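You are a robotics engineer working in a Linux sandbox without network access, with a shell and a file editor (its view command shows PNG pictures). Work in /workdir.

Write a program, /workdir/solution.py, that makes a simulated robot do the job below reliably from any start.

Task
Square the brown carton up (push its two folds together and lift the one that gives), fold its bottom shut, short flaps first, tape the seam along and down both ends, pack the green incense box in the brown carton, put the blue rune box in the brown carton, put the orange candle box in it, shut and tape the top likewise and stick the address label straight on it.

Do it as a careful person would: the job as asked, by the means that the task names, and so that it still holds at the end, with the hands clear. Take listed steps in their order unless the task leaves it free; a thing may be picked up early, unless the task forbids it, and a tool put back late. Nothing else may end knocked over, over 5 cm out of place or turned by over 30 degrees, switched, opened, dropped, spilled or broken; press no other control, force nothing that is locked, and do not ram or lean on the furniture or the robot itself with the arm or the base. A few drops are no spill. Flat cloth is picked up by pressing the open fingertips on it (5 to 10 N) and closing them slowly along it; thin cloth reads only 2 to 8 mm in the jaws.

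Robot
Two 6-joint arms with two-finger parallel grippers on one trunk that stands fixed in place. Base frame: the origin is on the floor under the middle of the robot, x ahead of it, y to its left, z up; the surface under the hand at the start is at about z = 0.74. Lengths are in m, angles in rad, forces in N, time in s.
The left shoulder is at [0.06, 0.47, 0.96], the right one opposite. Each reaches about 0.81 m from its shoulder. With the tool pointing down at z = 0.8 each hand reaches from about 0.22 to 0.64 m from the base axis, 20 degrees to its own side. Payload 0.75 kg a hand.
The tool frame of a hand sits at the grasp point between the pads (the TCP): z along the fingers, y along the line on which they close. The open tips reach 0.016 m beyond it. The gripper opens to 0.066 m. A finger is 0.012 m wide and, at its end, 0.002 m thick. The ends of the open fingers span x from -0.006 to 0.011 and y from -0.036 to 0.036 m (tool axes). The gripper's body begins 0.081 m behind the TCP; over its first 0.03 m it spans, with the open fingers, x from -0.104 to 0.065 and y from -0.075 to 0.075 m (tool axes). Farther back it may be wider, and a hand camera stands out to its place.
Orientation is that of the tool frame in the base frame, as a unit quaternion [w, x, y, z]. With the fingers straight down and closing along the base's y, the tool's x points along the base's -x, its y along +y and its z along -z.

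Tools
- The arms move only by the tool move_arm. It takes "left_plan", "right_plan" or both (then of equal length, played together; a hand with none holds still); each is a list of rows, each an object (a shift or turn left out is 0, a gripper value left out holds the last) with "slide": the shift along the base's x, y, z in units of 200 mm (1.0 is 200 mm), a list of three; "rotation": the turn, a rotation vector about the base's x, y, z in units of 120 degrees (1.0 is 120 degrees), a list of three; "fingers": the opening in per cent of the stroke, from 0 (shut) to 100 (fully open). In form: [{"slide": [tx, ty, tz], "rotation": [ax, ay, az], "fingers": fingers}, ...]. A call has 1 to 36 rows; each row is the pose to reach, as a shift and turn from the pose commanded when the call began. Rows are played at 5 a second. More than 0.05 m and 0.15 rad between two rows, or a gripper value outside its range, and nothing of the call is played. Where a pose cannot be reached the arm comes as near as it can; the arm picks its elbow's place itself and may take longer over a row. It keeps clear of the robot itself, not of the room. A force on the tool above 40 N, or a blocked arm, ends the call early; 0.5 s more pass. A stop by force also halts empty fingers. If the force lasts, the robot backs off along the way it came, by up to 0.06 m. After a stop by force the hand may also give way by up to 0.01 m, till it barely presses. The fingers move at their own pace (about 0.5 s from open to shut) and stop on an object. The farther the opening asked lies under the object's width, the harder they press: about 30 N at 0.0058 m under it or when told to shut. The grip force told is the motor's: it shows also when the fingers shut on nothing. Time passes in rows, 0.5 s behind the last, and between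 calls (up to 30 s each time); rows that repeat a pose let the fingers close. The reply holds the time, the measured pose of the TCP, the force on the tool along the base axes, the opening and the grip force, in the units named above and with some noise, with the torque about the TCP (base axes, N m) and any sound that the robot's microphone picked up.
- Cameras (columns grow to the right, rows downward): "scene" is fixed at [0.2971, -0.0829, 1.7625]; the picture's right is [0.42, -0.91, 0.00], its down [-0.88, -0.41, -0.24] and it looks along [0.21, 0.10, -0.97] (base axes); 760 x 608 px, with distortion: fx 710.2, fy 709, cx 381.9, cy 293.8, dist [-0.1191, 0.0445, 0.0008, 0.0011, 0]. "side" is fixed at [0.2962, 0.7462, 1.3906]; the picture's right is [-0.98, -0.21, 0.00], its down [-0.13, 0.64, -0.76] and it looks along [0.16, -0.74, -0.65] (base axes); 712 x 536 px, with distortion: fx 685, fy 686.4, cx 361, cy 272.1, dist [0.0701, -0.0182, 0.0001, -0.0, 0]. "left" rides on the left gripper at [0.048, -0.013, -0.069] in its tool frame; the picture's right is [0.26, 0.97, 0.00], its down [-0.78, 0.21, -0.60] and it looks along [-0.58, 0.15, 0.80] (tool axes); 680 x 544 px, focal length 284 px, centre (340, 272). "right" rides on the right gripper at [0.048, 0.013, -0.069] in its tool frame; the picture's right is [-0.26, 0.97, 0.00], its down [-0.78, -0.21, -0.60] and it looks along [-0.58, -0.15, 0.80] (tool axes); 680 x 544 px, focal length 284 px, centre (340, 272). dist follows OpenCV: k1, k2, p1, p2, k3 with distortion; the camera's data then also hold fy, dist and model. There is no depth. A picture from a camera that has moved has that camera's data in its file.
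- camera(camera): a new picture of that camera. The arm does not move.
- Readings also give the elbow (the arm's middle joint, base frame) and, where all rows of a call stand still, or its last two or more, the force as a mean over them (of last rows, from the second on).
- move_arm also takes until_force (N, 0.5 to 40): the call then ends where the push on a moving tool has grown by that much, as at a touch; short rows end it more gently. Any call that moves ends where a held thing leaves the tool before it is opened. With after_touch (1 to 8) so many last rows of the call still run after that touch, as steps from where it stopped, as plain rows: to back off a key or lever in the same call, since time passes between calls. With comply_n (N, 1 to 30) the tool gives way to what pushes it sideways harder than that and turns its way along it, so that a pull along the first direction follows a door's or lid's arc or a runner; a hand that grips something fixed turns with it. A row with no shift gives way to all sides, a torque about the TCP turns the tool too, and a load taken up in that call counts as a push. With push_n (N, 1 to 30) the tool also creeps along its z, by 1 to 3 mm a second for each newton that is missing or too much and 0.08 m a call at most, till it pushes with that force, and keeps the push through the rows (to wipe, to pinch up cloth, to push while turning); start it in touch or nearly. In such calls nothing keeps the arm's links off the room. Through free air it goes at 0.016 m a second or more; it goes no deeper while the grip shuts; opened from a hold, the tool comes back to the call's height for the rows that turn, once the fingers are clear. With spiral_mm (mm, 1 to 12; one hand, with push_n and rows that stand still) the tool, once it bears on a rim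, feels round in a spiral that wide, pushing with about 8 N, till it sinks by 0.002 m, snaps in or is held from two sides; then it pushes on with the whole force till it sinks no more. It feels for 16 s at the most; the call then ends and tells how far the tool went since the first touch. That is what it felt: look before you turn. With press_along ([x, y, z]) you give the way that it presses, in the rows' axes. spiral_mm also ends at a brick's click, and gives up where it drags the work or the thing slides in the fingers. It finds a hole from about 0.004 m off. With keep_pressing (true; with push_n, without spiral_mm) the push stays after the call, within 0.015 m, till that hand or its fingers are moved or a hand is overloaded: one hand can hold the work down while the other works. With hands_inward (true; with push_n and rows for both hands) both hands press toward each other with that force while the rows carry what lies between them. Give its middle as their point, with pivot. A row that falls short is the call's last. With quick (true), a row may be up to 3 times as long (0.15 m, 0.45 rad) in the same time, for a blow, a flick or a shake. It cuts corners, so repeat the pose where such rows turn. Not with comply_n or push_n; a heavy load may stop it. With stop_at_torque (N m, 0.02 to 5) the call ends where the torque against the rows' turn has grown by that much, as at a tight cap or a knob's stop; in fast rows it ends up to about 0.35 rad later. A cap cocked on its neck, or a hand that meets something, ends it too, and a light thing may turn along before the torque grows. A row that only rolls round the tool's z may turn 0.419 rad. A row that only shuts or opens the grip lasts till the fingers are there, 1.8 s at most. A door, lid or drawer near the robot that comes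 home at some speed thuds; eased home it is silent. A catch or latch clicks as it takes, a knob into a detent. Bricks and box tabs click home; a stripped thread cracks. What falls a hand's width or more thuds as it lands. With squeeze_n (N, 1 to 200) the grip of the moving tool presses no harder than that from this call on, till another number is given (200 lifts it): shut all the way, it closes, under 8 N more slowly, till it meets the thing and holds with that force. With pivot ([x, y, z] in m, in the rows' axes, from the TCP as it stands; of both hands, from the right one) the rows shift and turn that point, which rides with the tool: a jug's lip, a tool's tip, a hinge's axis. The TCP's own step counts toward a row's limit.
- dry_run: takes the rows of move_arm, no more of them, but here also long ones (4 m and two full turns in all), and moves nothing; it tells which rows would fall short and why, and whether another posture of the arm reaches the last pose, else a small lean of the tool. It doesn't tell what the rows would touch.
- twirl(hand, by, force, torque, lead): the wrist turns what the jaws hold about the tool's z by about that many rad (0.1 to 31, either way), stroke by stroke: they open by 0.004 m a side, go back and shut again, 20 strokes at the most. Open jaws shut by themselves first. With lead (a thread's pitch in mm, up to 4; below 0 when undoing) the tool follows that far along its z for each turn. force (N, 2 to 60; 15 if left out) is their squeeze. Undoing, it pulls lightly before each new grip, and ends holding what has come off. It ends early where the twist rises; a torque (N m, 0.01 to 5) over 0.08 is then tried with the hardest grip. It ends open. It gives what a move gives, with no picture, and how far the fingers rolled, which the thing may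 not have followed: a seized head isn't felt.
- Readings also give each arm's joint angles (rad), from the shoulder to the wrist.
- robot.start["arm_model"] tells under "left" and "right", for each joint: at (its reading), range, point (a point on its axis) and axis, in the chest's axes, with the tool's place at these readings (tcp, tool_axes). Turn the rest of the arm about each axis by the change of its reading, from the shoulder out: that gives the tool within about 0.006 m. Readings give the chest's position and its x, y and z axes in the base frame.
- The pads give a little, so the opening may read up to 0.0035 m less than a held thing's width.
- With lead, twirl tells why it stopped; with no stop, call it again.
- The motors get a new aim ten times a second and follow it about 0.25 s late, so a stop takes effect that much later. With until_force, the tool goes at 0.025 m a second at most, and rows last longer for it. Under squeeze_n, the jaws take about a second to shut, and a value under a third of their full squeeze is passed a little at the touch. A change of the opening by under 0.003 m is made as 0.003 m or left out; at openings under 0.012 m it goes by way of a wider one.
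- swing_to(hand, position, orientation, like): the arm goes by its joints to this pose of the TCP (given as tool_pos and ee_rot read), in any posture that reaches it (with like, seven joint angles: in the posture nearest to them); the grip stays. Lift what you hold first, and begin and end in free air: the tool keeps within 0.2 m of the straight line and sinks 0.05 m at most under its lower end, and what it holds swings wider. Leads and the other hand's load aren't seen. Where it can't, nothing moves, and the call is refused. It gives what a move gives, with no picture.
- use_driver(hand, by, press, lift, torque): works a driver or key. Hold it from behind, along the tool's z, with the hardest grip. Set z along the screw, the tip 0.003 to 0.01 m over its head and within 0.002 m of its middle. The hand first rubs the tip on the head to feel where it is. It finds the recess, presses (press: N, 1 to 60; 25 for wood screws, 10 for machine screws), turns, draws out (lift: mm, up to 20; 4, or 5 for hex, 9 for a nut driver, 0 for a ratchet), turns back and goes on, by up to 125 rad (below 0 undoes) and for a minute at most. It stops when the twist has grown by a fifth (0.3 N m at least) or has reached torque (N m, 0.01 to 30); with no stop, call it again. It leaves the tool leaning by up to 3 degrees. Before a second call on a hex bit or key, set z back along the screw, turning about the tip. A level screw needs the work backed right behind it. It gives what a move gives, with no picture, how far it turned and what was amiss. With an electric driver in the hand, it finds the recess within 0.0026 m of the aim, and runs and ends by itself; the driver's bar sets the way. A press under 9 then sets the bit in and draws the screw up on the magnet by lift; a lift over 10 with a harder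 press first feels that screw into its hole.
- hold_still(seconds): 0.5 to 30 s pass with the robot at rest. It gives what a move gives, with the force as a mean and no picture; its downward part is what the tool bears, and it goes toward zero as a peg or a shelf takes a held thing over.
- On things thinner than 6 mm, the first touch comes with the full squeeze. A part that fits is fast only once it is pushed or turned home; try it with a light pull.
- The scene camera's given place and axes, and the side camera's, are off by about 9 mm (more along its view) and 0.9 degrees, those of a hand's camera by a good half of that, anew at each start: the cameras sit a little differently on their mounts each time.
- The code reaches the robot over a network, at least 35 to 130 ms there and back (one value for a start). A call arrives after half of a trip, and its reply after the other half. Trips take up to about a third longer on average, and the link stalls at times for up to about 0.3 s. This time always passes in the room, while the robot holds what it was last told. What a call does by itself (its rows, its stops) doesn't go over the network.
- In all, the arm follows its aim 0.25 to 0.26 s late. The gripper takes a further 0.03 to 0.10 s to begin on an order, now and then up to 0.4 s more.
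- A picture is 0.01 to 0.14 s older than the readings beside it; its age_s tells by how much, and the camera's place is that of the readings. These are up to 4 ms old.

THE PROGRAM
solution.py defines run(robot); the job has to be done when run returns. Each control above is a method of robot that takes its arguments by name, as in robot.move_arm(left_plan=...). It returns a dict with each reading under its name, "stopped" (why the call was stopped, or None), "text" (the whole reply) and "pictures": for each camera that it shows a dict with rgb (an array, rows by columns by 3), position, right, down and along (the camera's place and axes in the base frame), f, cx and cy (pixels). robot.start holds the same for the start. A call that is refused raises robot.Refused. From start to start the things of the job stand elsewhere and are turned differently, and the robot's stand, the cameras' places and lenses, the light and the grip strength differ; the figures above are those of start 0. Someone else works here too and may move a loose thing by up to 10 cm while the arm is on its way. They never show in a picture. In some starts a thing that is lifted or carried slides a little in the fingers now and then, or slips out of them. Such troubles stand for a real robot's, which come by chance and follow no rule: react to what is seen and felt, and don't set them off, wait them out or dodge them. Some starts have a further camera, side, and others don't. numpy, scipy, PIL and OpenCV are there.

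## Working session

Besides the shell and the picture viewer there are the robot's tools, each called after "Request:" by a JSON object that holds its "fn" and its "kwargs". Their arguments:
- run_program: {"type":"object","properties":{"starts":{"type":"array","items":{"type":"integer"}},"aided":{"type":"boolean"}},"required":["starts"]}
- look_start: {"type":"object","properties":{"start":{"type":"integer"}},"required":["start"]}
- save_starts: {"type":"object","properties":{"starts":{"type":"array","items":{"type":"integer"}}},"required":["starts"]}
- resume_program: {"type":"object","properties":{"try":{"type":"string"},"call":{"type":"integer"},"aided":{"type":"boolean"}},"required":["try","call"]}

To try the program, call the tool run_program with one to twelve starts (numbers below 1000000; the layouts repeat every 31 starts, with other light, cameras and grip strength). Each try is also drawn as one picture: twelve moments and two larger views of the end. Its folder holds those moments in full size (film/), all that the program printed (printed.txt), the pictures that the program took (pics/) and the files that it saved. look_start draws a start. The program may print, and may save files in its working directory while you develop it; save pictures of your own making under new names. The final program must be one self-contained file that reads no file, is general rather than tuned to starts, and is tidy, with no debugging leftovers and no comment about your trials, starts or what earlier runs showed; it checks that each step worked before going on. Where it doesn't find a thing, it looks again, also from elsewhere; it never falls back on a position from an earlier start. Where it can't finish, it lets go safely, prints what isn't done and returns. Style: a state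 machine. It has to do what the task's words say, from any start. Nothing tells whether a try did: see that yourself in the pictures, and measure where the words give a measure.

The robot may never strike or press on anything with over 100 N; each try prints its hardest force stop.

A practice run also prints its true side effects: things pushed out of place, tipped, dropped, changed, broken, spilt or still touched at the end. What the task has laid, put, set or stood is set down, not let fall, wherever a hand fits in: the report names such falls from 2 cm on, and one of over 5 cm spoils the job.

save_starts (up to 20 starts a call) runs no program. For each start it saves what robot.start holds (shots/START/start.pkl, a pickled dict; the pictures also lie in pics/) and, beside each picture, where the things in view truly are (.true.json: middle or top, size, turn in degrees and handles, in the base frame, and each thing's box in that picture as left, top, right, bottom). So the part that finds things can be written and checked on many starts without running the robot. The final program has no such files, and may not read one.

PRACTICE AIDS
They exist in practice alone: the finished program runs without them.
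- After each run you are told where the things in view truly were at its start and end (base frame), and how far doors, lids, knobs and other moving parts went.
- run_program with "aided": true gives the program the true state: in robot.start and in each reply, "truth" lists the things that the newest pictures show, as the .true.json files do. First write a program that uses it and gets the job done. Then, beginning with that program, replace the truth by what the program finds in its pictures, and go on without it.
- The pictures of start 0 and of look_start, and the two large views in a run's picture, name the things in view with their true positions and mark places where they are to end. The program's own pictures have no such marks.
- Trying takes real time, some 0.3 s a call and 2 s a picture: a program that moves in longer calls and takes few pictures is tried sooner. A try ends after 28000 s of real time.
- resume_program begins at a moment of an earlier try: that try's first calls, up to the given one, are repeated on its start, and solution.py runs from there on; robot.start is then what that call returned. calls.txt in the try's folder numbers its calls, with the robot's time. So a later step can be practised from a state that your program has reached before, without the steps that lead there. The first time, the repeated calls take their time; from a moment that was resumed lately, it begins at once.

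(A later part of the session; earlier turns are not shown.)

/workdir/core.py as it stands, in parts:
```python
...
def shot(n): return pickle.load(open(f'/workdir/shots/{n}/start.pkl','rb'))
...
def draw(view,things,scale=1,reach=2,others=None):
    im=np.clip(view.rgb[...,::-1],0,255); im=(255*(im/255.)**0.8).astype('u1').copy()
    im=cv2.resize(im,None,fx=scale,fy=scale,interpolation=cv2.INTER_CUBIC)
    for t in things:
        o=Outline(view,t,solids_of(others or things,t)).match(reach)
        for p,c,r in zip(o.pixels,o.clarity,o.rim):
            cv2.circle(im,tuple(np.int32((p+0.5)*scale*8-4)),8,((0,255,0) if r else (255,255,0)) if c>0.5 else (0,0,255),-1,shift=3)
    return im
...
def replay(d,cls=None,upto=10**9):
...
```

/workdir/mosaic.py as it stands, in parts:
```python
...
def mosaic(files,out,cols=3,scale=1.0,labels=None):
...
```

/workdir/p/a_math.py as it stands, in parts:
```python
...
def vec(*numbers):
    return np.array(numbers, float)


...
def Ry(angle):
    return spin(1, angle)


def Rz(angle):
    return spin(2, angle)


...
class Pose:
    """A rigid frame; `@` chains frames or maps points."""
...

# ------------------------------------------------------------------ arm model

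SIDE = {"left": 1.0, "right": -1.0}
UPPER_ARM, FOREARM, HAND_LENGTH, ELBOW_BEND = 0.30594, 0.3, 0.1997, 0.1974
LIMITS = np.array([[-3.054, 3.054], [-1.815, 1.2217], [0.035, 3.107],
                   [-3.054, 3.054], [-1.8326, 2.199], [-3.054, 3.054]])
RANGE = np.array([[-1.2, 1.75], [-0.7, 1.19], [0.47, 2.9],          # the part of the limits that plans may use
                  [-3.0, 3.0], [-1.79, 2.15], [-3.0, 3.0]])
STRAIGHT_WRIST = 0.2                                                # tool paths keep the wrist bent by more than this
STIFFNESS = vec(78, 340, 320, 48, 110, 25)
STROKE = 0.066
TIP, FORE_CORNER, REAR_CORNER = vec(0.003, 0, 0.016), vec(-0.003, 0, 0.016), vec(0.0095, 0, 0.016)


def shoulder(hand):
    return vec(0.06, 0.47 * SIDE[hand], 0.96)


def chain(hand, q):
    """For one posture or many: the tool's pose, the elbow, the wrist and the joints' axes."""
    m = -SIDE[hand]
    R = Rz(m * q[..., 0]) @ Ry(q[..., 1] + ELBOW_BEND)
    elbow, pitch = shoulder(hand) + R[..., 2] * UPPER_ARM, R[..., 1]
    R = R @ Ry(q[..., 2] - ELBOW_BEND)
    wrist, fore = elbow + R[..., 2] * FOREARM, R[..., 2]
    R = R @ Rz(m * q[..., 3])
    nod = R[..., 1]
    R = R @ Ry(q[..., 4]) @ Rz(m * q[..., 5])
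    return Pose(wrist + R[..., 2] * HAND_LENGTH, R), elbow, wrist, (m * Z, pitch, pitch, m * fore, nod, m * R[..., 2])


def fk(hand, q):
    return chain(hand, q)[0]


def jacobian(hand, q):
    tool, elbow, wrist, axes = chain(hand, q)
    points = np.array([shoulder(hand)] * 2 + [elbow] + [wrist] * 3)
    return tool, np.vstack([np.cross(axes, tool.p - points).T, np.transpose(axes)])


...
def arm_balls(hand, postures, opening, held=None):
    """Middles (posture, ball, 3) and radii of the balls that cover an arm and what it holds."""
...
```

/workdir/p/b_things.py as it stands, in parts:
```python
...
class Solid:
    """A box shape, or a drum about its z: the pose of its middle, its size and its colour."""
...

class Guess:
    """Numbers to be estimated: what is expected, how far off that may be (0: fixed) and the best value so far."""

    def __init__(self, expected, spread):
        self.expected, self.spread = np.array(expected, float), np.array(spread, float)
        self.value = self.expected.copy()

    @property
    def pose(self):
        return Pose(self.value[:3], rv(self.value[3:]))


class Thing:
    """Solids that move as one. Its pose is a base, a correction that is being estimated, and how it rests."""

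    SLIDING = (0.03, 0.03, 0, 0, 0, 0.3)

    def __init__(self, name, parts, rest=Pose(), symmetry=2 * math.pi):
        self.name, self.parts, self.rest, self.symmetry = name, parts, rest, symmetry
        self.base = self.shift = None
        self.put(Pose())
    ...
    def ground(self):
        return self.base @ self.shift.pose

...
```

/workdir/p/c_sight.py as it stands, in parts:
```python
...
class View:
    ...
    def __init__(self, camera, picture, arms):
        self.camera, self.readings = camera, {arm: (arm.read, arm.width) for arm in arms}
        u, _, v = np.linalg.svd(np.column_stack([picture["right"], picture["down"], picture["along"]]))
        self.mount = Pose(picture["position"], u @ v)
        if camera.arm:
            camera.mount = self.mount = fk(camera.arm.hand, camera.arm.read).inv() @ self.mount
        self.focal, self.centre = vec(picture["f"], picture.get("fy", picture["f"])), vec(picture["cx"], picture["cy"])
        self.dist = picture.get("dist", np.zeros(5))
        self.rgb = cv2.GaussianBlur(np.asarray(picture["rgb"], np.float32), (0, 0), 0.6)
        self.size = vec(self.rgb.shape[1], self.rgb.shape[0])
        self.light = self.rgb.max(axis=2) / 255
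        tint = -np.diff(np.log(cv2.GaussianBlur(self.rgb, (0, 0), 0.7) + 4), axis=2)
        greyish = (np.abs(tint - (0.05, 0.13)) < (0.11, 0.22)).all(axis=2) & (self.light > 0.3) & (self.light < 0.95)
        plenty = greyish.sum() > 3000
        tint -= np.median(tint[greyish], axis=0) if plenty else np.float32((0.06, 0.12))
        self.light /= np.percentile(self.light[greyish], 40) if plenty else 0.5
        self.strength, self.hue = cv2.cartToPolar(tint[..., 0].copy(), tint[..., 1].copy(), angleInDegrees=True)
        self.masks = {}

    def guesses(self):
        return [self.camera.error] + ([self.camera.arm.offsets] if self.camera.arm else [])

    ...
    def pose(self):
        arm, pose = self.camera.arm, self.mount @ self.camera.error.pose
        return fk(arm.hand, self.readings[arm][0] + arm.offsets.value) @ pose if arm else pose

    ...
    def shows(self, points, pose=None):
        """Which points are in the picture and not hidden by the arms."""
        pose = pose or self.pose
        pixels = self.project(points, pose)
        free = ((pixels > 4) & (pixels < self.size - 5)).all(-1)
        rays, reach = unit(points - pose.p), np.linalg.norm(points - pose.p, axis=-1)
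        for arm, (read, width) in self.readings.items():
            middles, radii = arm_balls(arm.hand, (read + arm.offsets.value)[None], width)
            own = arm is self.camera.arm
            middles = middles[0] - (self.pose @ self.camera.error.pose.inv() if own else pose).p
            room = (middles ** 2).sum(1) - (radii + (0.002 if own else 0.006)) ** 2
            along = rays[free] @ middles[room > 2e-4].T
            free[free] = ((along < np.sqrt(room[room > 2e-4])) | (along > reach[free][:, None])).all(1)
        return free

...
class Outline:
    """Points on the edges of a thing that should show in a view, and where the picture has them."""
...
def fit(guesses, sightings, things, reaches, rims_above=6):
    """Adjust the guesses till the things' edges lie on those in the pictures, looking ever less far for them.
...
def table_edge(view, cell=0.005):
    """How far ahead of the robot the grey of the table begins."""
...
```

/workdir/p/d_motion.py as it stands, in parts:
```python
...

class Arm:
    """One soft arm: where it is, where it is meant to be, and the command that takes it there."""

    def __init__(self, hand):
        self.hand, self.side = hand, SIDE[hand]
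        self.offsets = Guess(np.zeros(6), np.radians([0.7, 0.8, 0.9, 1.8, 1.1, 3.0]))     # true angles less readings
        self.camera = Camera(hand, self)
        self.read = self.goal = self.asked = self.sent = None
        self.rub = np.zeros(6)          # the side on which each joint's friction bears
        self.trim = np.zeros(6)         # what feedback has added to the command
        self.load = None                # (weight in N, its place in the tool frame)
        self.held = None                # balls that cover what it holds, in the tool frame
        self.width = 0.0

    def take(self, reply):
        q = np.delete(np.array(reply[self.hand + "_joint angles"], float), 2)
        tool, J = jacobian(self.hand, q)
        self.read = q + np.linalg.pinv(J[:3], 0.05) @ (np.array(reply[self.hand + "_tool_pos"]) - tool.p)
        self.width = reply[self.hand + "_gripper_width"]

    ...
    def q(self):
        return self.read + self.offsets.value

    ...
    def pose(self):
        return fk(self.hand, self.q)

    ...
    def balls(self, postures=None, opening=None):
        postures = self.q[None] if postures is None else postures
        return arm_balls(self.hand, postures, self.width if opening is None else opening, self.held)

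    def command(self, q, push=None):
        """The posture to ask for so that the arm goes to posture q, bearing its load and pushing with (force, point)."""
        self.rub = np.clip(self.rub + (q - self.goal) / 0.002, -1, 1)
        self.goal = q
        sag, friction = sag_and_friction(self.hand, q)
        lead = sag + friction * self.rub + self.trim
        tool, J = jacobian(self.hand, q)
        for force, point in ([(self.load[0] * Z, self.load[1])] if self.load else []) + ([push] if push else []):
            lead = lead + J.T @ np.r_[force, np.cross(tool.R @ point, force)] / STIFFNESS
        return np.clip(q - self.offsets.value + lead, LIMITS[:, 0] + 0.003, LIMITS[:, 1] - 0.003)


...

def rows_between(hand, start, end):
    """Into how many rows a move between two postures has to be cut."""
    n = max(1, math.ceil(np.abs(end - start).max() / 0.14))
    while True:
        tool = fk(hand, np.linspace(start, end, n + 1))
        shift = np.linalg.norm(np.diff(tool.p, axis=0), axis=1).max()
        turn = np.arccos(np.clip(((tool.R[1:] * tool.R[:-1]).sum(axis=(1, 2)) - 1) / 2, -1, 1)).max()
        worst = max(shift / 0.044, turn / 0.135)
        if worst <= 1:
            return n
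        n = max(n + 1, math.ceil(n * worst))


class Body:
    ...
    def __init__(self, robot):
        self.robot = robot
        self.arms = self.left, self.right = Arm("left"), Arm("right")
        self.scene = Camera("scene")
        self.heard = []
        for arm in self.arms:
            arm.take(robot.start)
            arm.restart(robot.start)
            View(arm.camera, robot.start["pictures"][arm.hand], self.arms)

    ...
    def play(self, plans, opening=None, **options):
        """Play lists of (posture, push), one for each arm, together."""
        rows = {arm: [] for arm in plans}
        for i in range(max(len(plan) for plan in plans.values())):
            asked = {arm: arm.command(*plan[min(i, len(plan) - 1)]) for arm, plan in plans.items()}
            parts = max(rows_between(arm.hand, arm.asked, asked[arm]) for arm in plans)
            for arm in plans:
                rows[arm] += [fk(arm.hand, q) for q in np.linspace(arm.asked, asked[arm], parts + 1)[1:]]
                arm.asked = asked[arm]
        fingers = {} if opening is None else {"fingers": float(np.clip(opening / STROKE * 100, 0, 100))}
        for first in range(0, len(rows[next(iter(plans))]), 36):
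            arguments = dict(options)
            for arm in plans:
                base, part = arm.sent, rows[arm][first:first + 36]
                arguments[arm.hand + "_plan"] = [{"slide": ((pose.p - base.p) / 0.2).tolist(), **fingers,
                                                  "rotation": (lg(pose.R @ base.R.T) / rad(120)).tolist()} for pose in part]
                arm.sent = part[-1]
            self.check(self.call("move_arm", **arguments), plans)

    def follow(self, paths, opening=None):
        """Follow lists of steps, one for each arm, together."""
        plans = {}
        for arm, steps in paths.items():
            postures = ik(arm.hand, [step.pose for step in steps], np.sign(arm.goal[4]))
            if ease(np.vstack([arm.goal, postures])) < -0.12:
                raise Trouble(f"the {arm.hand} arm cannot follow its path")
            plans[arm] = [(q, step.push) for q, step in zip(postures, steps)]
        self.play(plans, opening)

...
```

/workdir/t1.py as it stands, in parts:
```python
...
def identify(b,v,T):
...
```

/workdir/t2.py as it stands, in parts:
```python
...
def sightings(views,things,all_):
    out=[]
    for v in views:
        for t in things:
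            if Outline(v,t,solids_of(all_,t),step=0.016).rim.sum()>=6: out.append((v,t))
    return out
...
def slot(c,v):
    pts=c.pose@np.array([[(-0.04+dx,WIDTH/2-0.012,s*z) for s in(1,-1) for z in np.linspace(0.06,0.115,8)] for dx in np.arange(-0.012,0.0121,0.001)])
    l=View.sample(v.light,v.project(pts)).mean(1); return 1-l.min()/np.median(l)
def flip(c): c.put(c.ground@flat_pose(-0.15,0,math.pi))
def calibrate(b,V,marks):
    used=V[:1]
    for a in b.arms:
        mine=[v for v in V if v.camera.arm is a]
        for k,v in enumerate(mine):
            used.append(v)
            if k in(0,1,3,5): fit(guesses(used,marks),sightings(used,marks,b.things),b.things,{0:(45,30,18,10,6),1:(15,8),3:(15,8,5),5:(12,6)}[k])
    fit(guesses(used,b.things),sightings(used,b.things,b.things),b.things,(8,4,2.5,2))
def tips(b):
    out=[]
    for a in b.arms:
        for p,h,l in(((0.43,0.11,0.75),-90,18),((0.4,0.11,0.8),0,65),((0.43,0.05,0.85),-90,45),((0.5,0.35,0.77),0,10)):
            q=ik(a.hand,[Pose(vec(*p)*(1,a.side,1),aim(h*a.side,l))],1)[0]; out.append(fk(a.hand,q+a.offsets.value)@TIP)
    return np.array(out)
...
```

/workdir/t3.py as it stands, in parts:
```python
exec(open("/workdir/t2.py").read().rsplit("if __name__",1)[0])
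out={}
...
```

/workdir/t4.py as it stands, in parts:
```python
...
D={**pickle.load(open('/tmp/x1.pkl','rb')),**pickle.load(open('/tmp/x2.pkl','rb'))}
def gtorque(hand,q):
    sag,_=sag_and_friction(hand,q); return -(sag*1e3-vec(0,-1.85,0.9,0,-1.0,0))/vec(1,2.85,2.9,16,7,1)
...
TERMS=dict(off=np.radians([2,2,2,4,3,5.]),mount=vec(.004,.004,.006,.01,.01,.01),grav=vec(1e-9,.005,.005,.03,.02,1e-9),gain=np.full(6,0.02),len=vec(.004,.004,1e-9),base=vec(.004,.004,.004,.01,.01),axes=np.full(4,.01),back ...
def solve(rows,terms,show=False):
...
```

```bash
cd /workdir; export OMP_NUM_THREADS=1 OPENBLAS_NUM_THREADS=1; python3 - <<'E'
exec(open('/workdir/t4.py').read().rsplit("if __name__",1)[0])
TERMS['base']=vec(.01,.01,.01,.02,.02)
for d,rows in D.items():
    for h in('left','right'):
        R=[r for r in rows if r['hand']==h]; e,P=solve(R,['off','mount','base'])
        print(d[-2:],h[0],'%.2f'%e,np.degrees(P['off']).round(1),(P['base'][:3]*1e3).round(1),np.degrees(P['base'][3:]).round(2),(P['mount'][:3]*1e3).round(1),np.degrees(P['mount'][3:]).round(1),' '.join('%.2f'%solve(R,['off','mount','base',s])[0] for s in('grav','gain','back','axes','len')))
for n in(0,1,2,3,5): s=shot(n); print(s['chest position'],s['chest axes'],[j['point'] for j in s['arm_model']['left']['joints'][:2]] if 'joints' in s['arm_model']['left'] else s['arm_model']['left'].keys())
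E
```

```text
t6 l 0.33 [ 1.2  0.  -0.6 -3.7  0.4 -1.5] [-0.1 -2.2  0.5] [0.23 0.33] [-2.3 -0.8  6.1] [-0.3 -0.2 -0. ] 0.33 0.32 0.30 0.32 0.32
t6 r 0.49 [ 0.3 -0.1  0.2 -1.6  0.3 -5.7] [0.4 2.1 0.7] [-0.27  0.27] [ 0.2  2.5 -0.6] [-0.2  0.2 -0.1] 0.42 0.41 0.42 0.48 0.46
31 l 0.37 [-0.1  0.5 -0.3 -0.   1.1 -2.4] [ 3.  -0.   2.4] [-0.03 -0.1 ] [-0.4 -0.2  7.3] [ 0.5 -0.2 -0. ] 0.34 0.31 0.35 0.35 0.32
31 r 0.40 [-0.2 -0.1  0.   0.6  1.   3. ] [ 3.1 -0.6  0.9] [-0.24  0.05] [ 0.3 -3.8  0.8] [0.1 0.1 0.1] 0.37 0.37 0.36 0.37 0.39
32 l 0.62 [-0.8  0.4 -0.1  2.1  0.6  0.6] [2.9 0.3 3.5] [-0.27 -0.03] [-0.8 -0.  -7.2] [-0.5  0.1  0. ] 0.49 0.49 0.49 0.57 0.55
32 r 0.82 [ 0.7  0.  -0.2 -2.7 -1.7  0.1] [-6.4  2.7 -1. ] [-0.21 -0.03] [ -5.7   1.2 -10.4] [ 0.5 -0.2  0.1] 0.76 0.68 0.75 0.74 0.75
34 l 1.14 [ 0.8  1.  -0.  -3.1  0.2  2.1] [ 1.7 -2.6  1.6] [-0.28 -0.12] [-2.2 -4.   0.5] [-0.4 -0.   0.2] 1.05 0.94 0.61 1.02 1.14
34 r 1.05 [-0.8 -0.6  0.4  2.3  2.5  0.5] [7.7 0.1 1.3] [-0.18  0.33] [ 6.7 -4.6 -3.4] [-0.7 -0.2 -0.1] 1.03 1.00 0.76 1.02 1.04
36 l 0.41 [-0.8  0.1 -0.1  2.   2.3  2.6] [7.  1.5 2.9] [-0.03  0.27] [-0.5 -1.1  5. ] [0.5 0.6 0.4] 0.40 0.40 0.35 0.35 0.41
36 r 0.73 [-1.4  0.   0.1  4.2 -1.4  0.8] [-5.4 -3.1  3.3] [ 0.04 -0.06] [-2.9 -4.4  6.2] [ 0.  -0.4  0.1] 0.72 0.69 0.70 0.66 0.73
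40 l 0.48 [ 1.2  0.9 -0.4 -4.3 -1.8  0.9] [-7.2 -3.5  1.8] [ 0.   -0.53] [ 1.2 -2.4  2.9] [0.1 0.5 0.4] 0.46 0.46 0.44 0.42 0.48
40 r 0.51 [ 0.5  0.8 -0.5 -1.1 -1.9 -0.4] [-6.   0.   1.3] [-0.07 -0.34] [ 3.   7.1 -6.7] [-0.5 -0.2 -0.1] 0.47 0.48 0.47 0.48 0.48
44 l 0.43 [-0.3 -0.  -0.6  0.5  2.3  1.7] [4.4 1.2 1.4] [-0.22  0.65] [-4.9  3.9 -7.5] [-0.3  0.4  0.4] 0.41 0.41 0.37 0.42 0.43
44 r 0.56 [-0.1  0.1 -0.3 -0.  -0.5 -1.7] [-2.1  1.4 -1.1] [ 0.03 -0.05] [-5.5 -0.1 -5.5] [ 0.1 -0.4 -0.2] 0.52 0.51 0.52 0.53 0.52
48 l 0.54 [ 0.3 -0.8 -0.2 -0.7 -1.1 -3. ] [-4.  -0.5  0.3] [0.25 0.57] [5.6 2.7 1.2] [-0.3  0.   0. ] 0.51 0.52 0.47 0.50 0.53
48 r 0.49 [-0.6 -0.4 -0.4  1.7  2.1 -1.1] [ 3.  -1.6 -1.3] [0.14 0.5 ] [ 0.4  0.5 -0.2] [0.2 0.1 0.1] 0.44 0.46 0.41 0.40 0.48
53 l 0.57 [-1.   0.2 -0.3  3.2 -1.4 -2.5] [-5.7  1.5  2.3] [-0.17  0.07] [ 5.3 -1.6  0.9] [-0.5  0.  -0.1] 0.57 0.51 0.46 0.52 0.56
53 r 0.40 [ 0.4  0.1 -0.1 -1.6 -0.   0.3] [-1.8  1.4  0.7] [-0.25  0.02] [-0.3 -0.2  2. ] [-0.  -0.1 -0. ] 0.39 0.36 0.37 0.37 0.40
56 l 0.45 [ 1.1  0.9 -0.8 -3.8  0.9  0.4] [ 0.2 -1.9  3.7] [-0.11  0.08] [ 0.2 -2.6  1.3] [-0.3  0.4 -0. ] 0.44 0.42 0.39 0.39 0.44
56 r 0.33 [ 0.5 -0.1  0.  -1.4 -0.5  0.5] [-1.5  2.1  1.7] [-0.34  0.03] [ 3.5  3.8 -2.9] [-0.2  0.5  0.3] 0.32 0.32 0.28 0.33 0.33
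59 l 0.88 [-1.   0.9 -0.9  2.   3.1 -1.3] [4.8 1.1 0.5] [-0.56  0.03] [ 0.1  2.8 -6.5] [0.2 0.5 0.4] 0.85 0.84 0.78 0.71 0.87
59 r 0.67 [ 0.8  0.5 -0.  -2.2 -1.1  0.8] [-2.8  1.9  0. ] [-0.06 -0.42] [ 3.5 -0.  -1.3] [-0.5 -0.1 -0. ] 0.61 0.60 0.58 0.61 0.64
[0.0001, 0.0001, 0.9599] [[1.0, 0.0, 0.0], [0.0, 1.0, 0.0], [0.0, 0.0, 1.0]] dict_keys(['at', 'range', 'point', 'axis', 'slides', 'tcp', 'tool_axes'])
[-0.0001, -0.0001, 0.96] [[1.0, 0.0, 0.0], [0.0, 1.0, 0.0], [0.0, 0.0, 1.0]] dict_keys(['at', 'range', 'point', 'axis', 'slides', 'tcp', 'tool_axes'])
[0.0002, 0.0, 0.96] [[1.0, 0.0, 0.0], [0.0, 1.0, 0.0], [0.0, 0.0, 1.0]] dict_keys(['at', 'range', 'point', 'axis', 'slides', 'tcp', 'tool_axes'])
[0.0002, 0.0001, 0.96] [[1.0, 0.0, 0.0], [0.0, 1.0, 0.0], [0.0, 0.0, 1.0]] dict_keys(['at', 'range', 'point', 'axis', 'slides', 'tcp', 'tool_axes'])
[0.0001, -0.0, 0.96] [[1.0, 0.0, 0.0], [0.0, 1.0, 0.0], [0.0, 0.0, 1.0]] dict_keys(['at', 'range', 'point', 'axis', 'slides', 'tcp', 'tool_axes'])
```

```bash
cd /workdir; export OMP_NUM_THREADS=1 OPENBLAS_NUM_THREADS=1; python3 - <<'E'
exec(open('/workdir/t4.py').read().rsplit("if __name__",1)[0])
TERMS['base']=vec(.01,.01,.01,1e-9,1e-9)
A=[]
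for d,rows in D.items():
    for h in('left','right'):
        R=[r for r in rows if r['hand']==h]; e,P=solve(R,['off','mount','base','back','grav'])
        print(d[-2:],h[0],'%.2f'%e,(P['back']*1e3).round(1),(P['grav']*1e3).round(1)[1:5],(P['base'][:3]*1e3).round(1)); A.append(np.r_[P['back'],P['grav'],P['base'][:3],P['mount'],P['off']])
print(np.median(A,0)*1e3); print(np.std(A,0)*1e3); print([gtorque('left',r['q']).round(2) for r in rows[:3]])
E
```

```text
t6 l 0.32 [-0.2 -0.3 -0.4 -0.6 -0.3 -0.8] [-0.2 -0.6  5.   5.4] [-1.4 -0.6  3.2]
t6 r 0.37 [ 0.4 -0.5 -0.3 -0.6  0.2 -0.2] [-0.3 -5.2  4.  -3.5] [-1.5  1.   1.4]
31 l 0.32 [-0.1 -0.2 -0.3  0.1  0.1  0.7] [ 0.6 -3.4  1.4  7.5] [ 2.7 -0.4  3.7]
31 r 0.38 [ 0.5 -0.7 -0.8  0.5 -0.6  0.3] [ 0.4 -1.6  4.3 -2.1] [ 3.8 -0.9  1.2]
32 l 0.44 [-0.4 -0.1 -0.1 -1.7 -0.1 -1.4] [ -0.6  -4.7 -12.6 -10.5] [1.5 1.5 2.5]
32 r 0.73 [ 0.1 -0.9 -1.8 -1.  -1.9 -1. ] [ -0.6   4.4  -6.2 -14.4] [-5.7  1.7 -2.9]
34 l 0.58 [ 0.3 -3.8 -4.2 -1.5 -3.  -1.4] [  1.   -3.3 -13.3 -11.4] [ 1.4 -1.9  2.2]
34 r 0.76 [ 0.6 -1.  -1.  -2.3 -0.3 -2.6] [  0.5  -4.1 -10.3  -6.9] [ 5.7 -0.1 -0.5]
36 l 0.38 [ 0.9 -0.5 -0.8  0.4 -0.2  1. ] [ 0.1 -0.6  1.4 -0.4] [7.8 1.8 3.5]
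36 r 0.70 [-0.2 -1.2 -1.8 -0.8 -0.3  0.1] [ 0.1  0.9 -7.3 -4. ] [-5.1 -2.7  1.5]
40 l 0.48 [ 0.6 -0.7 -1.1  0.1 -0.8  0.4] [ 1.2 -5.  -0.3 -0.7] [-6.7 -6.  -2.3]
40 r 0.49 [ 0.1 -0.8 -1.3 -0.2 -0.2  0.1] [ 1.  -3.2 -1.6 -1. ] [-4.3  0.3  0.5]
44 l 0.53 [ 0.6  0.5  0.8  0.4  0.5 -0.2] [-1.2  1.6 -6.8 -7.6] [4.2 2.  2.4]
44 r 0.51 [0.4 0.2 0.  0.  0.  0.6] [ 0.5 -0.4  4.1 -1.6] [-1.6  1.7 -1.1]
48 l 0.45 [ 0.5  1.1 -0.2  0.5  0.5  1. ] [-1.1 -0.9  2.7 11.9] [-3.9  0.7  0.6]
48 r 0.50 [ 1.2  0.9  1.8 -0.2  1.3 -0.8] [ 0.3 -4.1  2.3 -7.3] [ 1.6 -1.4 -2.7]
53 l 0.45 [-0.2 -1.8 -1.9 -1.  -0.2 -2. ] [-0.3 -0.3 -9.8 -0.9] [-6.7  2.3  1.5]
53 r 0.40 [-0.  -0.8 -1.1 -0.2 -0.5 -0.7] [-0.   2.1  7.5  6.4] [-2.   1.1  1. ]
56 l 0.39 [ 0.3 -1.1 -0.9 -0.  -0.3  0.5] [ 0.4 -1.   2.   0.7] [ 0.7 -1.7  4.3]
56 r 0.41 [-0.3 -1.4 -1.3  0.1 -0.6 -0.4] [ 0.3 -2.1  5.9  6. ] [-2.   0.9  4.3]
59 l 0.82 [-0.6 -0.3 -1.7 -1.7 -1.3 -0.3] [ -1.2  -3.4 -20.1  -9.3] [2.8 1.8 0.6]
59 r 0.58 [-0.2 -0.  -0.5 -0.5  0.4 -1.2] [ 0.8 -0.5 -7.5  0.6] [-1.4  2.5 -2.6]
[ 0.1821 -0.5822 -0.8815 -0.2157 -0.2246 -0.2558  0.      0.1946 -1.3118  0.5224 -1.3021  0.     -1.4205  0.7914  1.2657  0.076   0.0846  0.1741 -2.9835  0.2465  0.0454
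  0.8674  2.2772  3.2024 -5.4608  2.2277  6.3469]
[ 0.4474  0.9786  1.127   0.7701  0.8573  0.9352  0.      0.6779  2.454   7.3429  6.5892  0.      3.9434  1.979   2.2047  3.3192  2.9951  5.1247  5.8988  4.6437  3.0282
 13.2828  6.8992  8.5215 41.9246 25.8862 34.8087]
[array([-0.  ,  5.12,  2.86,  0.25,  0.03, -0.  ]), array([-0.  ,  6.94,  3.22,  0.03,  0.05, -0.  ]), array([-0.  ,  6.81,  3.21, -0.  ,  0.05, -0.  ])]
```

```bash
cd /workdir; python3 - <<'E'
import re
s=open('p/a_math.py').read()
head=s[:s.index('# ------------------------------------------------------------------ arm model')]
b=open('p/b_things.py').read()
g=b[b.index('class Guess:'):b.index('class Thing:')]
b=b.replace(g,''); open('p/b_things.py','w').write(b)
s=head+g+'''# ------------------------------------------------------------------ arm model

UPPER_ARM, FOREARM, HAND_LENGTH, ELBOW_BEND = 0.30594, 0.3, 0.1997, 0.1974
LIMITS = np.array([[-3.054, 3.054], [-1.815, 1.2217], [0.035, 3.107],
                   [-3.054, 3.054], [-1.8326, 2.199], [-3.054, 3.054]])
RANGE = np.array([[-1.2, 1.75], [-0.7, 1.19], [0.47, 2.9],          # the part of the limits that plans may use
                  [-3.0, 3.0], [-1.79, 2.15], [-3.0, 3.0]])
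STRAIGHT_WRIST = 0.2                                                # tool paths keep the wrist bent by more than this
STIFFNESS = vec(78, 340, 320, 48, 110, 25)
STROKE = 0.066
TIP, FORE_CORNER, REAR_CORNER = vec(0.003, 0, 0.016), vec(-0.003, 0, 0.016), vec(0.0095, 0, 0.016)

# The hand as balls (x, y, z, radius; tool frame). A finger's y counts from its pad.
FINGER_BALLS = np.array([(x, r, z, r) for z, r, across in (
    (13.5, 2.5, (-1, 7)), (5, 3.5, (-3.5, 9)), (-5, 5, (-6, 10)), (-17, 7.5, (-8, 11)), (-33, 10.5, (-11, 12)),
    (-52, 14, (-14, 14)), (-72, 15, (-8, 8))) for x in across]) / 1000
HAND_BALLS = np.array([(0, y, -97, 18) for y in (-60, -30, 0, 30, 60)] + [
    (53, 0, -83, 17), (32, 0, -97, 12), (-82, 0, -118, 28), (-45, 0, -118, 18), (0, 0, -125, 32), (0, 0, -162, 31),
    (0, 0, -200, 37)]) / 1000
FINGERTIPS = 20         # so many of an arm's first balls make up the fingers' free ends


class Limb:
    """The geometry of the left arm (side 1) or the right one (side -1)."""

    def __init__(self, side):
        self.side, self.mounting = side, Guess(np.zeros(3), (0.004, 0.0025, 0.0025))

    @property
    def shoulder(self):
        return vec(0.06, 0.47 * self.side, 0.96) + self.mounting.value

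    def chain(self, q):
        """For one posture or many: the tool's pose, the elbow, the wrist and the joints' axes."""
        m = -self.side
        R = Rz(m * q[..., 0]) @ Ry(q[..., 1] + ELBOW_BEND)
        elbow, pitch = self.shoulder + R[..., 2] * UPPER_ARM, R[..., 1]
        R = R @ Ry(q[..., 2] - ELBOW_BEND)
        wrist, fore = elbow + R[..., 2] * FOREARM, R[..., 2]
        R = R @ Rz(m * q[..., 3])
        nod = R[..., 1]
        R = R @ Ry(q[..., 4]) @ Rz(m * q[..., 5])
        return Pose(wrist + R[..., 2] * HAND_LENGTH, R), elbow, wrist, (m * Z, pitch, pitch, m * fore, nod, m * R[..., 2])

    def fk(self, q):
        return self.chain(q)[0]

    def jacobian(self, q):
        tool, elbow, wrist, axes = self.chain(q)
        points = np.array([self.shoulder] * 2 + [elbow] + [wrist] * 3)
        return tool, np.vstack([np.cross(axes, tool.p - points).T, np.transpose(axes)])

    def ik(self, poses, bend):
        """Postures for these poses with the wrist bent one way (1) or the other (-1); too far gives a straight elbow."""
        m, R = -self.side, np.array([pose.R for pose in poses])
        w = np.array([pose.p for pose in poses]) - R[..., 2] * HAND_LENGTH - self.shoulder
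        c = ((w * w).sum(-1) - UPPER_ARM ** 2 - FOREARM ** 2) / (2 * UPPER_ARM * FOREARM)
        waist, elbow = np.arctan2(w[:, 1], w[:, 0]), np.arccos(np.clip(c, -1, 1))
        lift = (np.arctan2(np.hypot(w[:, 0], w[:, 1]), w[:, 2])
                - np.arctan2(FOREARM * np.sin(elbow), UPPER_ARM + FOREARM * np.cos(elbow)))
        M = bend * np.swapaxes(Rz(waist) @ Ry(lift + elbow), 1, 2) @ R
        return np.column_stack([m * waist, lift - ELBOW_BEND, elbow + ELBOW_BEND - np.maximum(c - 1, 0),
                                m * np.arctan2(M[:, 1, 2], M[:, 0, 2]), bend * np.arccos(np.clip(bend * M[:, 2, 2], -1, 1)),
                                m * np.arctan2(M[:, 2, 1], -M[:, 2, 0])])

    def sag_and_friction(self, q):
        """How far a joint's command has to lead its reading: against gravity, and against friction."""
        tool, elbow, wrist, axes = self.chain(q)
        base, along = self.shoulder, tool.R[:, 2]
        links = [(0.8, base + (elbow - base) * 0.7), (0.32, elbow + (wrist - elbow) * 0.35),
                 (0.41, elbow + (wrist - elbow) * 0.8), (0.1, wrist + along * 0.04),
                 (0.55, wrist + along * 0.1 - tool.R[:, 0] * 0.01)]
        torque, mass, moment = np.zeros(6), 0.0, np.zeros(3)
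        for j, pivot in zip(range(5, 0, -1), (wrist, wrist, wrist, elbow, base)):
            mass, moment = mass + links[j - 1][0], moment + links[j - 1][0] * links[j - 1][1]
            lever = moment - mass * pivot
            torque[j] = 9.81 * (lever[0] * axes[j][1] - lever[1] * axes[j][0])
        sag = vec(0, -1.85, 0.9, 0, -1.0, 0) - vec(0, 2.85, 2.9, 16, 7, 0) * torque
        return sag * 1e-3, vec(4.9, 4.0 + 1.2 * abs(torque[1]), 8.5, 4.3, 3.2, 7.5) * 1e-3

    def cover(self, postures, opening, held=None):
        """Middles (posture, ball, 3) and radii of the balls that cover the arm and what it holds."""
        fingers = [(FINGER_BALLS + vec(0, opening / 2, 0, 0)) * vec(1, side, 1, 1) for side in (1, -1)]
        own = np.vstack([np.stack(fingers, 1).reshape(-1, 4), HAND_BALLS] + ([] if held is None else [held]))
        tool, elbow, wrist, _ = self.chain(postures)
        links = [wrist + (elbow - wrist) * t for t in np.linspace(0.15, 1, 7)]
        links += [elbow + (self.shoulder - elbow) * t for t in (0.2, 0.4, 0.6)]
        middles = np.concatenate([tool.p[:, None] + own[:, :3] @ np.swapaxes(tool.R, 1, 2), np.stack(links, 1)], 1)
        return middles, np.r_[own[:, 3], 0.04, 0.04, 0.034, 0.03, 0.03, 0.035, 0.05, 0.05, 0.05, 0.05]


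def ease(postures):
    """How far a run of postures stays from what an arm cannot do (rad); below 0 it cannot follow it."""
    if len(postures) > 1 and np.abs(np.diff(postures, axis=0)).max() > 2.5:
        return -1.0
    return float(min((postures - RANGE[:, 0]).min(), (RANGE[:, 1] - postures).min(),
                     np.abs(postures[:, 4]).min() - STRAIGHT_WRIST))
'''
open('p/a_math.py','w').write(s)
s=open('p/c_sight.py').read()
s=s.replace('fk(camera.arm.hand, camera.arm.read)','camera.arm.told.fk(camera.arm.read)').replace('fk(arm.hand, self.readings','arm.fk(self.readings').replace('arm_balls(arm.hand, ','arm.cover(')
s=s.replace('''        return [self.camera.error] + ([self.camera.arm.offsets] if self.camera.arm else [])''','''        arm = self.camera.arm
        return [self.camera.error] + ([arm.offsets, arm.mounting] if arm else [])''')
open('p/c_sight.py','w').write(s)
s=open('p/d_motion.py').read()
s=s.replace('class Arm:','class Arm(Limb):').replace('''    def __init__(self, hand):
        self.hand, self.side = hand, SIDE[hand]
        self.offsets = Guess(np.zeros(6), np.radians([0.7, 0.8, 0.9, 1.8, 1.1, 3.0]))     # true angles less readings
''','''    def __init__(self, hand, side):
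        super().__init__(side)
        self.hand, self.told = hand, Limb(side)                                         # as the robot believes it to be
        self.offsets = Guess(np.zeros(6), np.radians([0.8, 0.5, 0.5, 2.5, 1.6, 2.2]))   # true angles less readings
''')
s=s.replace('''        tool, J = jacobian(self.hand, q)
        self.read''','''        tool, J = self.told.jacobian(q)
        self.read''')
s=s.replace('fk(self.hand, ','self.fk(').replace('arm_balls(self.hand, ','self.cover(').replace('sag_and_friction(self.hand, ','self.sag_and_friction(').replace('jacobian(self.hand, ','self.jacobian(')
s=s.replace('def rows_between(hand, ','def rows_between(arm, ').replace('tool = fk(hand, ','tool = arm.fk(').replace('rows_between(arm.hand, ','rows_between(arm, ')
s=s.replace('fk(arm.hand, ','arm.told.fk(').replace('ik(arm.hand, ','arm.ik(').replace('Arm("left"), Arm("right")','Arm("left", 1), Arm("right", -1)')
open('p/d_motion.py','w').write(s)
s=open('p/e_plan.py').read(); s=s.replace('ik(arm.hand, ','arm.ik('); open('p/e_plan.py','w').write(s)
s=open('t2.py').read(); s=s.replace('ik(a.hand,','a.told.ik(').replace('fk(a.hand,','a.fk('); open('t2.py','w').write(s)
E
grep -n "hand" p/*.py | grep -v '"""' | cut -c1-140
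cat > t5.py <<'E'
exec(open("/workdir/t2.py").read().rsplit("if __name__",1)[0])
class Par(Thing):
    def __init__(s,old,f,g): s.__dict__.update(old.__dict__); s.f=f; s.g=g
    def shape(s): return s.f(*s.g.value)
    def guesses(s): return [s.shift,s.g]
def leaf(w,h,lean,z): return [Solid(Pose(Z*z,Ry(lean))@Pose(Z*h/2),(0.003,w,h),'white')]
def feed(x0,x1,w,top,ll,lw,lz): return [Solid((0,0,lz),(ll,lw,0.0006),'white'),Solid(((x0+x1)/2,0,(top-0.075)/2),(x1-x0,w,top+0.075),'dark')]
def gun(hx0,hx1,hy,hw,hh,hz,cx,cy,r0,h0,r1,h1,rr,rh): return [Solid(((hx0+hx1)/2,hy,hz),(hx1-hx0,hw,hh),'red'),Solid((cx,cy,0),(r0,r0,h0),'red',True),Solid((cx,cy,0),(r1,r1,h1),'tape',True),Solid((0,0,0),(rr,rr,rh),'dark',True),Solid((-0.09,0.02,-0.0275),(0.19,0.05,0.003))]
for d in [DATA[int(i)] for i in sys.argv[1:]]:
    b,V,T=replay(d); v=V[0]; identify(b,v,T)
    s0=slot(b.carton,v); flip(b.carton); s1=slot(b.carton,v)
    if s0>s1: flip(b.carton)
    b.things.remove(b.leaflet); marks=[b.carton]+b.boxes+[b.feeder]; calibrate(b,V,marks)
    L=Par(b.leaflet,leaf,Guess((0.42,0.3,0.6,0),(0.02,0.02,0.2,0.01))); F=Par(b.feeder,feed,Guess((-0.025,0.085,0.115,-0.001,0.114,0.076,0),np.full(7,0.01)))
    G=Par(b.gun,gun,Guess((-0.295,-0.167,0.032,0.022,0.032,0,-0.105,0.06,0.074,0.054,0.106,0.048,0.025,0.052),vec(*[0.005]*2,1e-4,*[0.005]*11)))
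    b.things=[b.carton]+b.boxes+b.trays+[L,F,G]; fit(guesses([],[L,F,G]),sightings(V,[L,F,G],b.things),b.things,(15,10,6,4,3))
    fit(guesses(V,b.things),sightings(V,b.things,b.things),b.things,(4,2,2))
    print(d[-2:],'leaf',L.g.value,'foot-edge %.3f'%(L.ground.p[0]-table_edge(v)),'edge %.3f'%table_edge(v)); print('   feed',F.g.value); print('   gun',G.g.value)
    if len(sys.argv)==2: mosaic([draw(x,b.things,2)[:700,200:1200] for x in [V[9],V[10],V[-1],V[-2]]],'v/m.png',2,0.9)
E
export OMP_NUM_THREADS=1 OPENBLAS_NUM_THREADS=1
(python3 t5.py 0 3 6 > /tmp/a.txt &  (python3 t5.py 7 9 ; python3 t5.py 5) > /tmp/b.txt; wait); cat /tmp/a.txt /tmp/b.txt
```

```text
p/a_math.py:148:# The hand as balls (x, y, z, radius; tool frame). A finger's y counts from its pad.
p/d_motion.py:8:    def __init__(self, hand, side):
p/d_motion.py:10:        self.hand, self.told = hand, Limb(side)                                         # as the robot believes it to be
p/d_motion.py:12:        self.camera = Camera(hand, self)
p/d_motion.py:21:        q = np.delete(np.array(reply[self.hand + "_joint angles"], float), 2)
p/d_motion.py:23:        self.read = q + np.linalg.pinv(J[:3], 0.05) @ (np.array(reply[self.hand + "_tool_pos"]) - tool.p)
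p/d_motion.py:24:        self.width = reply[self.hand + "_gripper_width"]
p/d_motion.py:28:        self.sent = Pose(reply[self.hand + "_tool_pos"], from_quat(reply[self.hand + "_ee_rot"]))
p/d_motion.py:110:            View(arm.camera, robot.start["pictures"][arm.hand], self.arms)
p/d_motion.py:141:        reply = self.call("swing_to", hand=arm.hand, position=pose.p.tolist(), orientation=to_quat(pose.R),
p/d_motion.py:160:                arguments[arm.hand + "_plan"] = [{"slide": ((pose.p - base.p) / 0.2).tolist(), **fingers,
p/d_motion.py:171:                raise Trouble(f"the {arm.hand} arm cannot follow its path")
p/e_plan.py:97:    raise Trouble(f"no free way for the {arm.hand} arm")
t6 leaf [0.42   0.3094 0.525  0.0047] foot-edge 0.428 edge 0.290
   feed [-0.024   0.086   0.115   0.0014  0.114   0.076  -0.0003]
   gun [-0.2939 -0.1659  0.032   0.022   0.032   0.0002 -0.1054  0.0602  0.074   0.054   0.106   0.048   0.025   0.052 ]
34 leaf [0.42   0.3104 0.5585 0.0051] foot-edge 0.366 edge 0.330
   feed [-0.0249  0.0851  0.115  -0.0016  0.114   0.076   0.0002]
   gun [-0.2933 -0.1653  0.032   0.022   0.032  -0.0019 -0.105   0.0597  0.074   0.054   0.106   0.048   0.025   0.052 ]
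44 leaf [0.42   0.313  0.5226 0.0052] foot-edge 0.430 edge 0.285
   feed [-0.0249  0.0851  0.115   0.0104  0.114   0.076  -0.    ]
   gun [-0.2935 -0.1655  0.032   0.022   0.032  -0.0007 -0.1055  0.0596  0.074   0.054   0.106   0.048   0.025   0.052 ]
48 leaf [0.42   0.3108 0.5676 0.0062] foot-edge 0.391 edge 0.245
   feed [-0.0256  0.0844  0.115  -0.0013  0.114   0.076   0.0003]
   gun [-0.2938 -0.1658  0.032   0.022   0.032  -0.0004 -0.1054  0.0585  0.074   0.054   0.106   0.048   0.025   0.052 ]
56 leaf [0.42   0.3086 0.5625 0.0045] foot-edge 0.427 edge 0.290
   feed [-0.0252  0.0848  0.115  -0.002   0.114   0.076   0.0006]
   gun [-0.2937 -0.1657  0.032   0.022   0.032   0.0007 -0.105   0.0607  0.074   0.054   0.106   0.048   0.025   0.052 ]
40 leaf [0.42   0.3046 0.5423 0.0035] foot-edge 0.387 edge 0.295
   feed [-0.0252  0.0848  0.115   0.0004  0.114   0.076  -0.0001]
   gun [-0.2922 -0.1642  0.032   0.022   0.032  -0.0018 -0.1067  0.0596  0.074   0.054   0.106   0.048   0.025   0.052 ]
```

View /workdir/v/m.png

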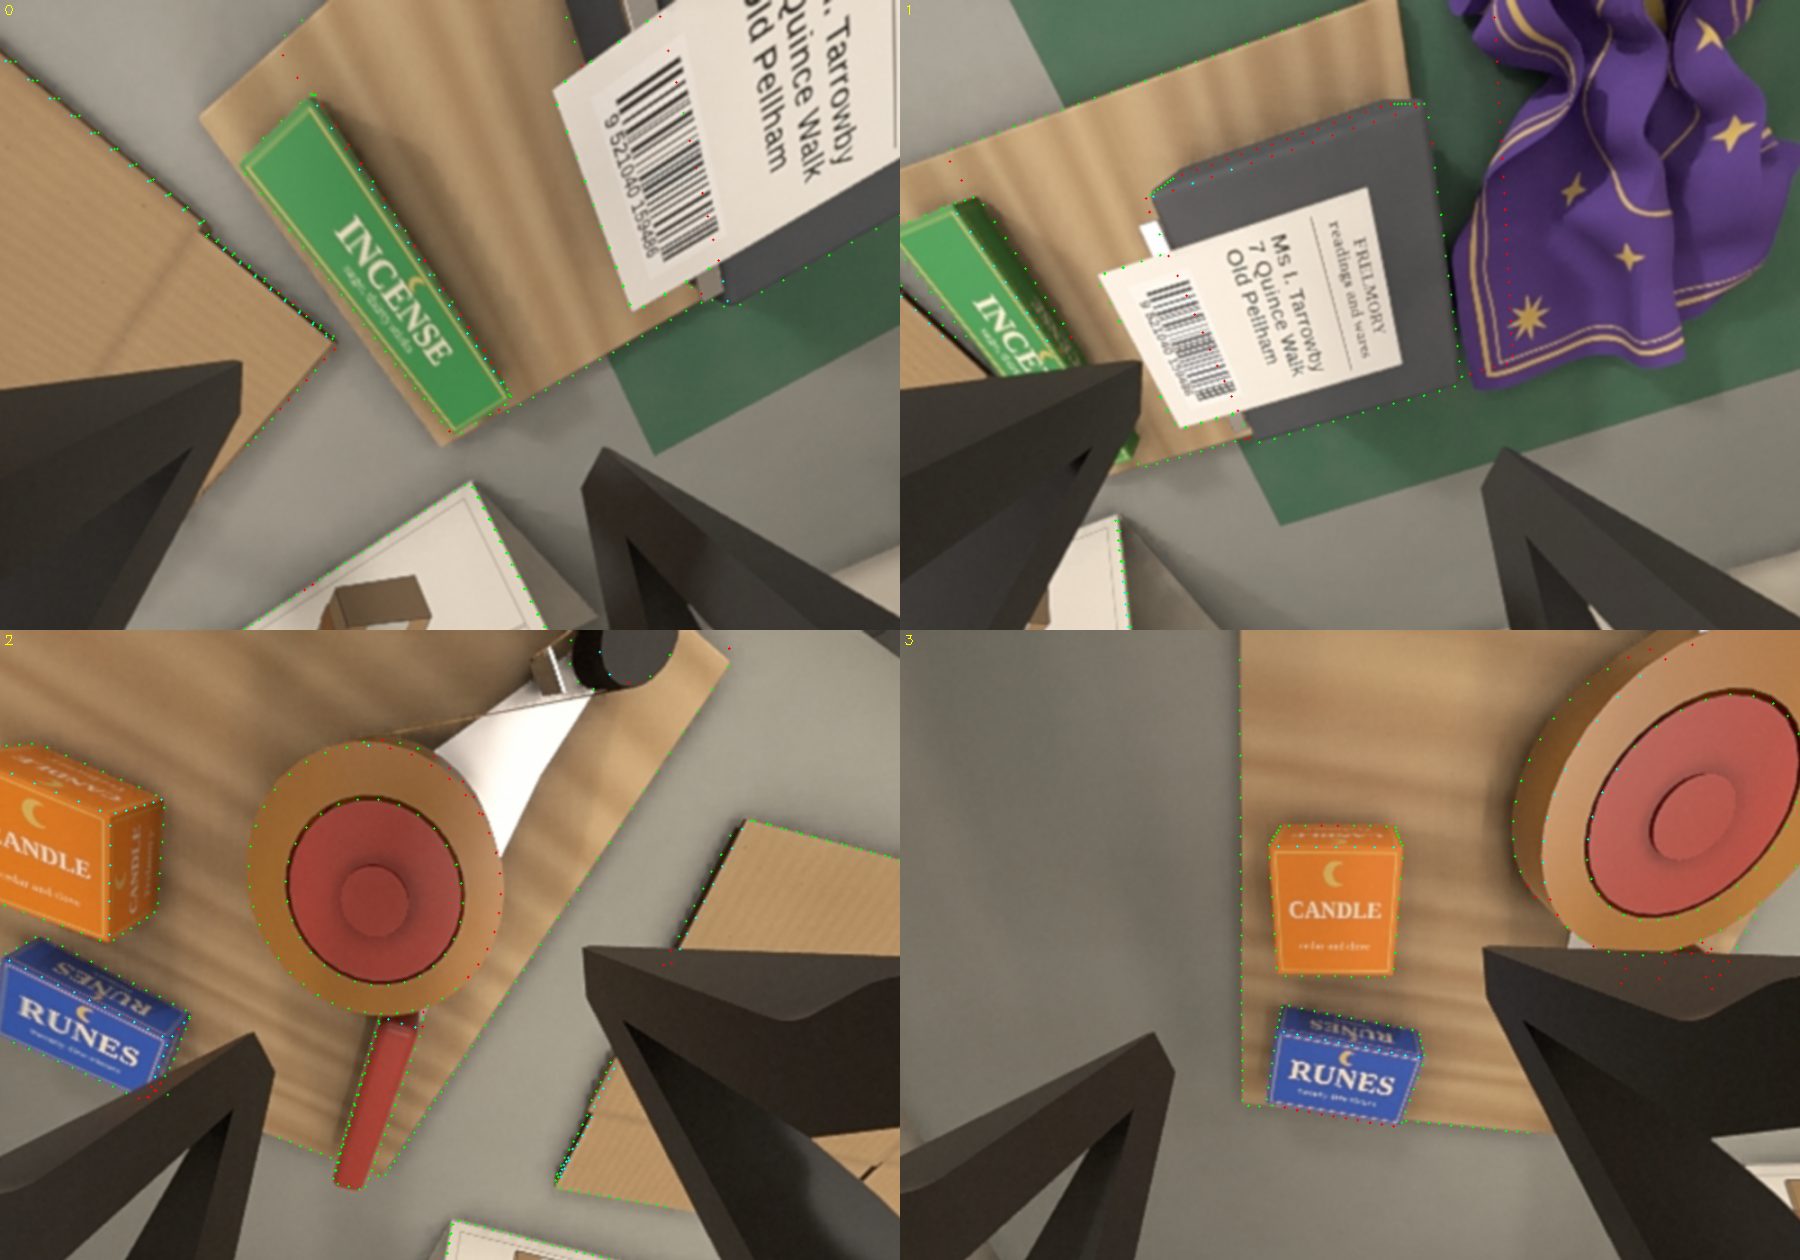

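```bash
cd /workdir; python3 - <<'E'
s=open('t5.py').read()
s=s.replace("class Par(Thing)",'''_pts=Outline.points
def points(self,solids):
    H=np.array([x.half for x in solids])
    if not hasattr(self,'H0'): self.H0=H
    R,p=np.array([x.pose.R for x in solids]),np.array([x.pose.p for x in solids])
    return (R[self.part]@(self.local*(H/self.H0)[self.part])[...,None])[...,0]+p[self.part]
Outline.points=points
class Par(Thing)''')
s=s.replace("fit(guesses([],[L,F,G]),sightings(V,[L,F,G],b.things),b.things,(15,10,6,4,3))","fit(guesses([],b.trays),sightings(V,b.trays,b.things),b.things,(30,15,6)); fit(guesses([],[L,F,G]),sightings(V,[L,F,G],b.things),b.things,(15,10,6,4,3))")
s=s.replace("(-0.025,0.085,0.115,-0.001","(-0.02,0.085,0.115,-0.001").replace("(0.42,0.3,0.6,0)","(0.42,0.31,0.55,0.004)")
open('t5.py','w').write(s)
E
export OMP_NUM_THREADS=1 OPENBLAS_NUM_THREADS=1
(python3 t5.py 0 3 6 > /tmp/a.txt &  (python3 t5.py 7 9 5) > /tmp/b.txt; wait); cat /tmp/a.txt /tmp/b.txt
```

```text
t6 leaf [0.4212 0.3016 0.526  0.0044] foot-edge 0.429 edge 0.290
   feed [-0.0227  0.0842  0.1185 -0.0018  0.1156  0.0764 -0.0002]
   gun [-0.294  -0.1644  0.032   0.0173  0.0311  0.001  -0.1048  0.0575  0.0747  0.0492  0.1071  0.0489  0.0263  0.0513]
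34 leaf [0.4216 0.3016 0.5296 0.0043] foot-edge 0.369 edge 0.330
   feed [-0.0248  0.084   0.1183 -0.0025  0.1161  0.0771 -0.0005]
   gun [-0.294  -0.1654  0.032   0.0208  0.027   0.0004 -0.1053  0.059   0.075   0.0487  0.1073  0.0484  0.0264  0.0535]
44 leaf [0.4199 0.3007 0.5222 0.0053] foot-edge 0.429 edge 0.285
   feed [-0.0247  0.0838  0.1185 -0.0028  0.1144  0.0765  0.    ]
   gun [-0.2934 -0.1633  0.032   0.0198  0.0292 -0.0003 -0.105   0.0587  0.0755  0.0484  0.1076  0.0481  0.0265  0.0476]
48 leaf [0.4199 0.3009 0.5206 0.0058] foot-edge 0.393 edge 0.245
   feed [-0.0249  0.0835  0.1178 -0.0017  0.115   0.0772 -0.0002]
   gun [-0.2943 -0.165   0.032   0.0171  0.0323  0.0001 -0.1056  0.0584  0.0747  0.0509  0.1075  0.0491  0.0241  0.0538]
56 leaf [0.4211 0.3018 0.5248 0.0033] foot-edge 0.430 edge 0.290
   feed [-0.0242  0.084   0.118  -0.0024  0.1156  0.0771 -0.0003]
   gun [-0.2943 -0.1644  0.032   0.0169  0.0321  0.0014 -0.1047  0.0587  0.0734  0.051   0.1075  0.0492  0.0236  0.0534]
40 leaf [0.4214 0.3018 0.5323 0.0027] foot-edge 0.388 edge 0.295
   feed [-0.0237  0.0871  0.1181 -0.0021  0.115   0.0765 -0.0007]
   gun [-0.294  -0.1648  0.032   0.0203  0.0288 -0.0012 -0.1064  0.0593  0.0755  0.0494  0.1075  0.0487  0.0252  0.0531]
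```

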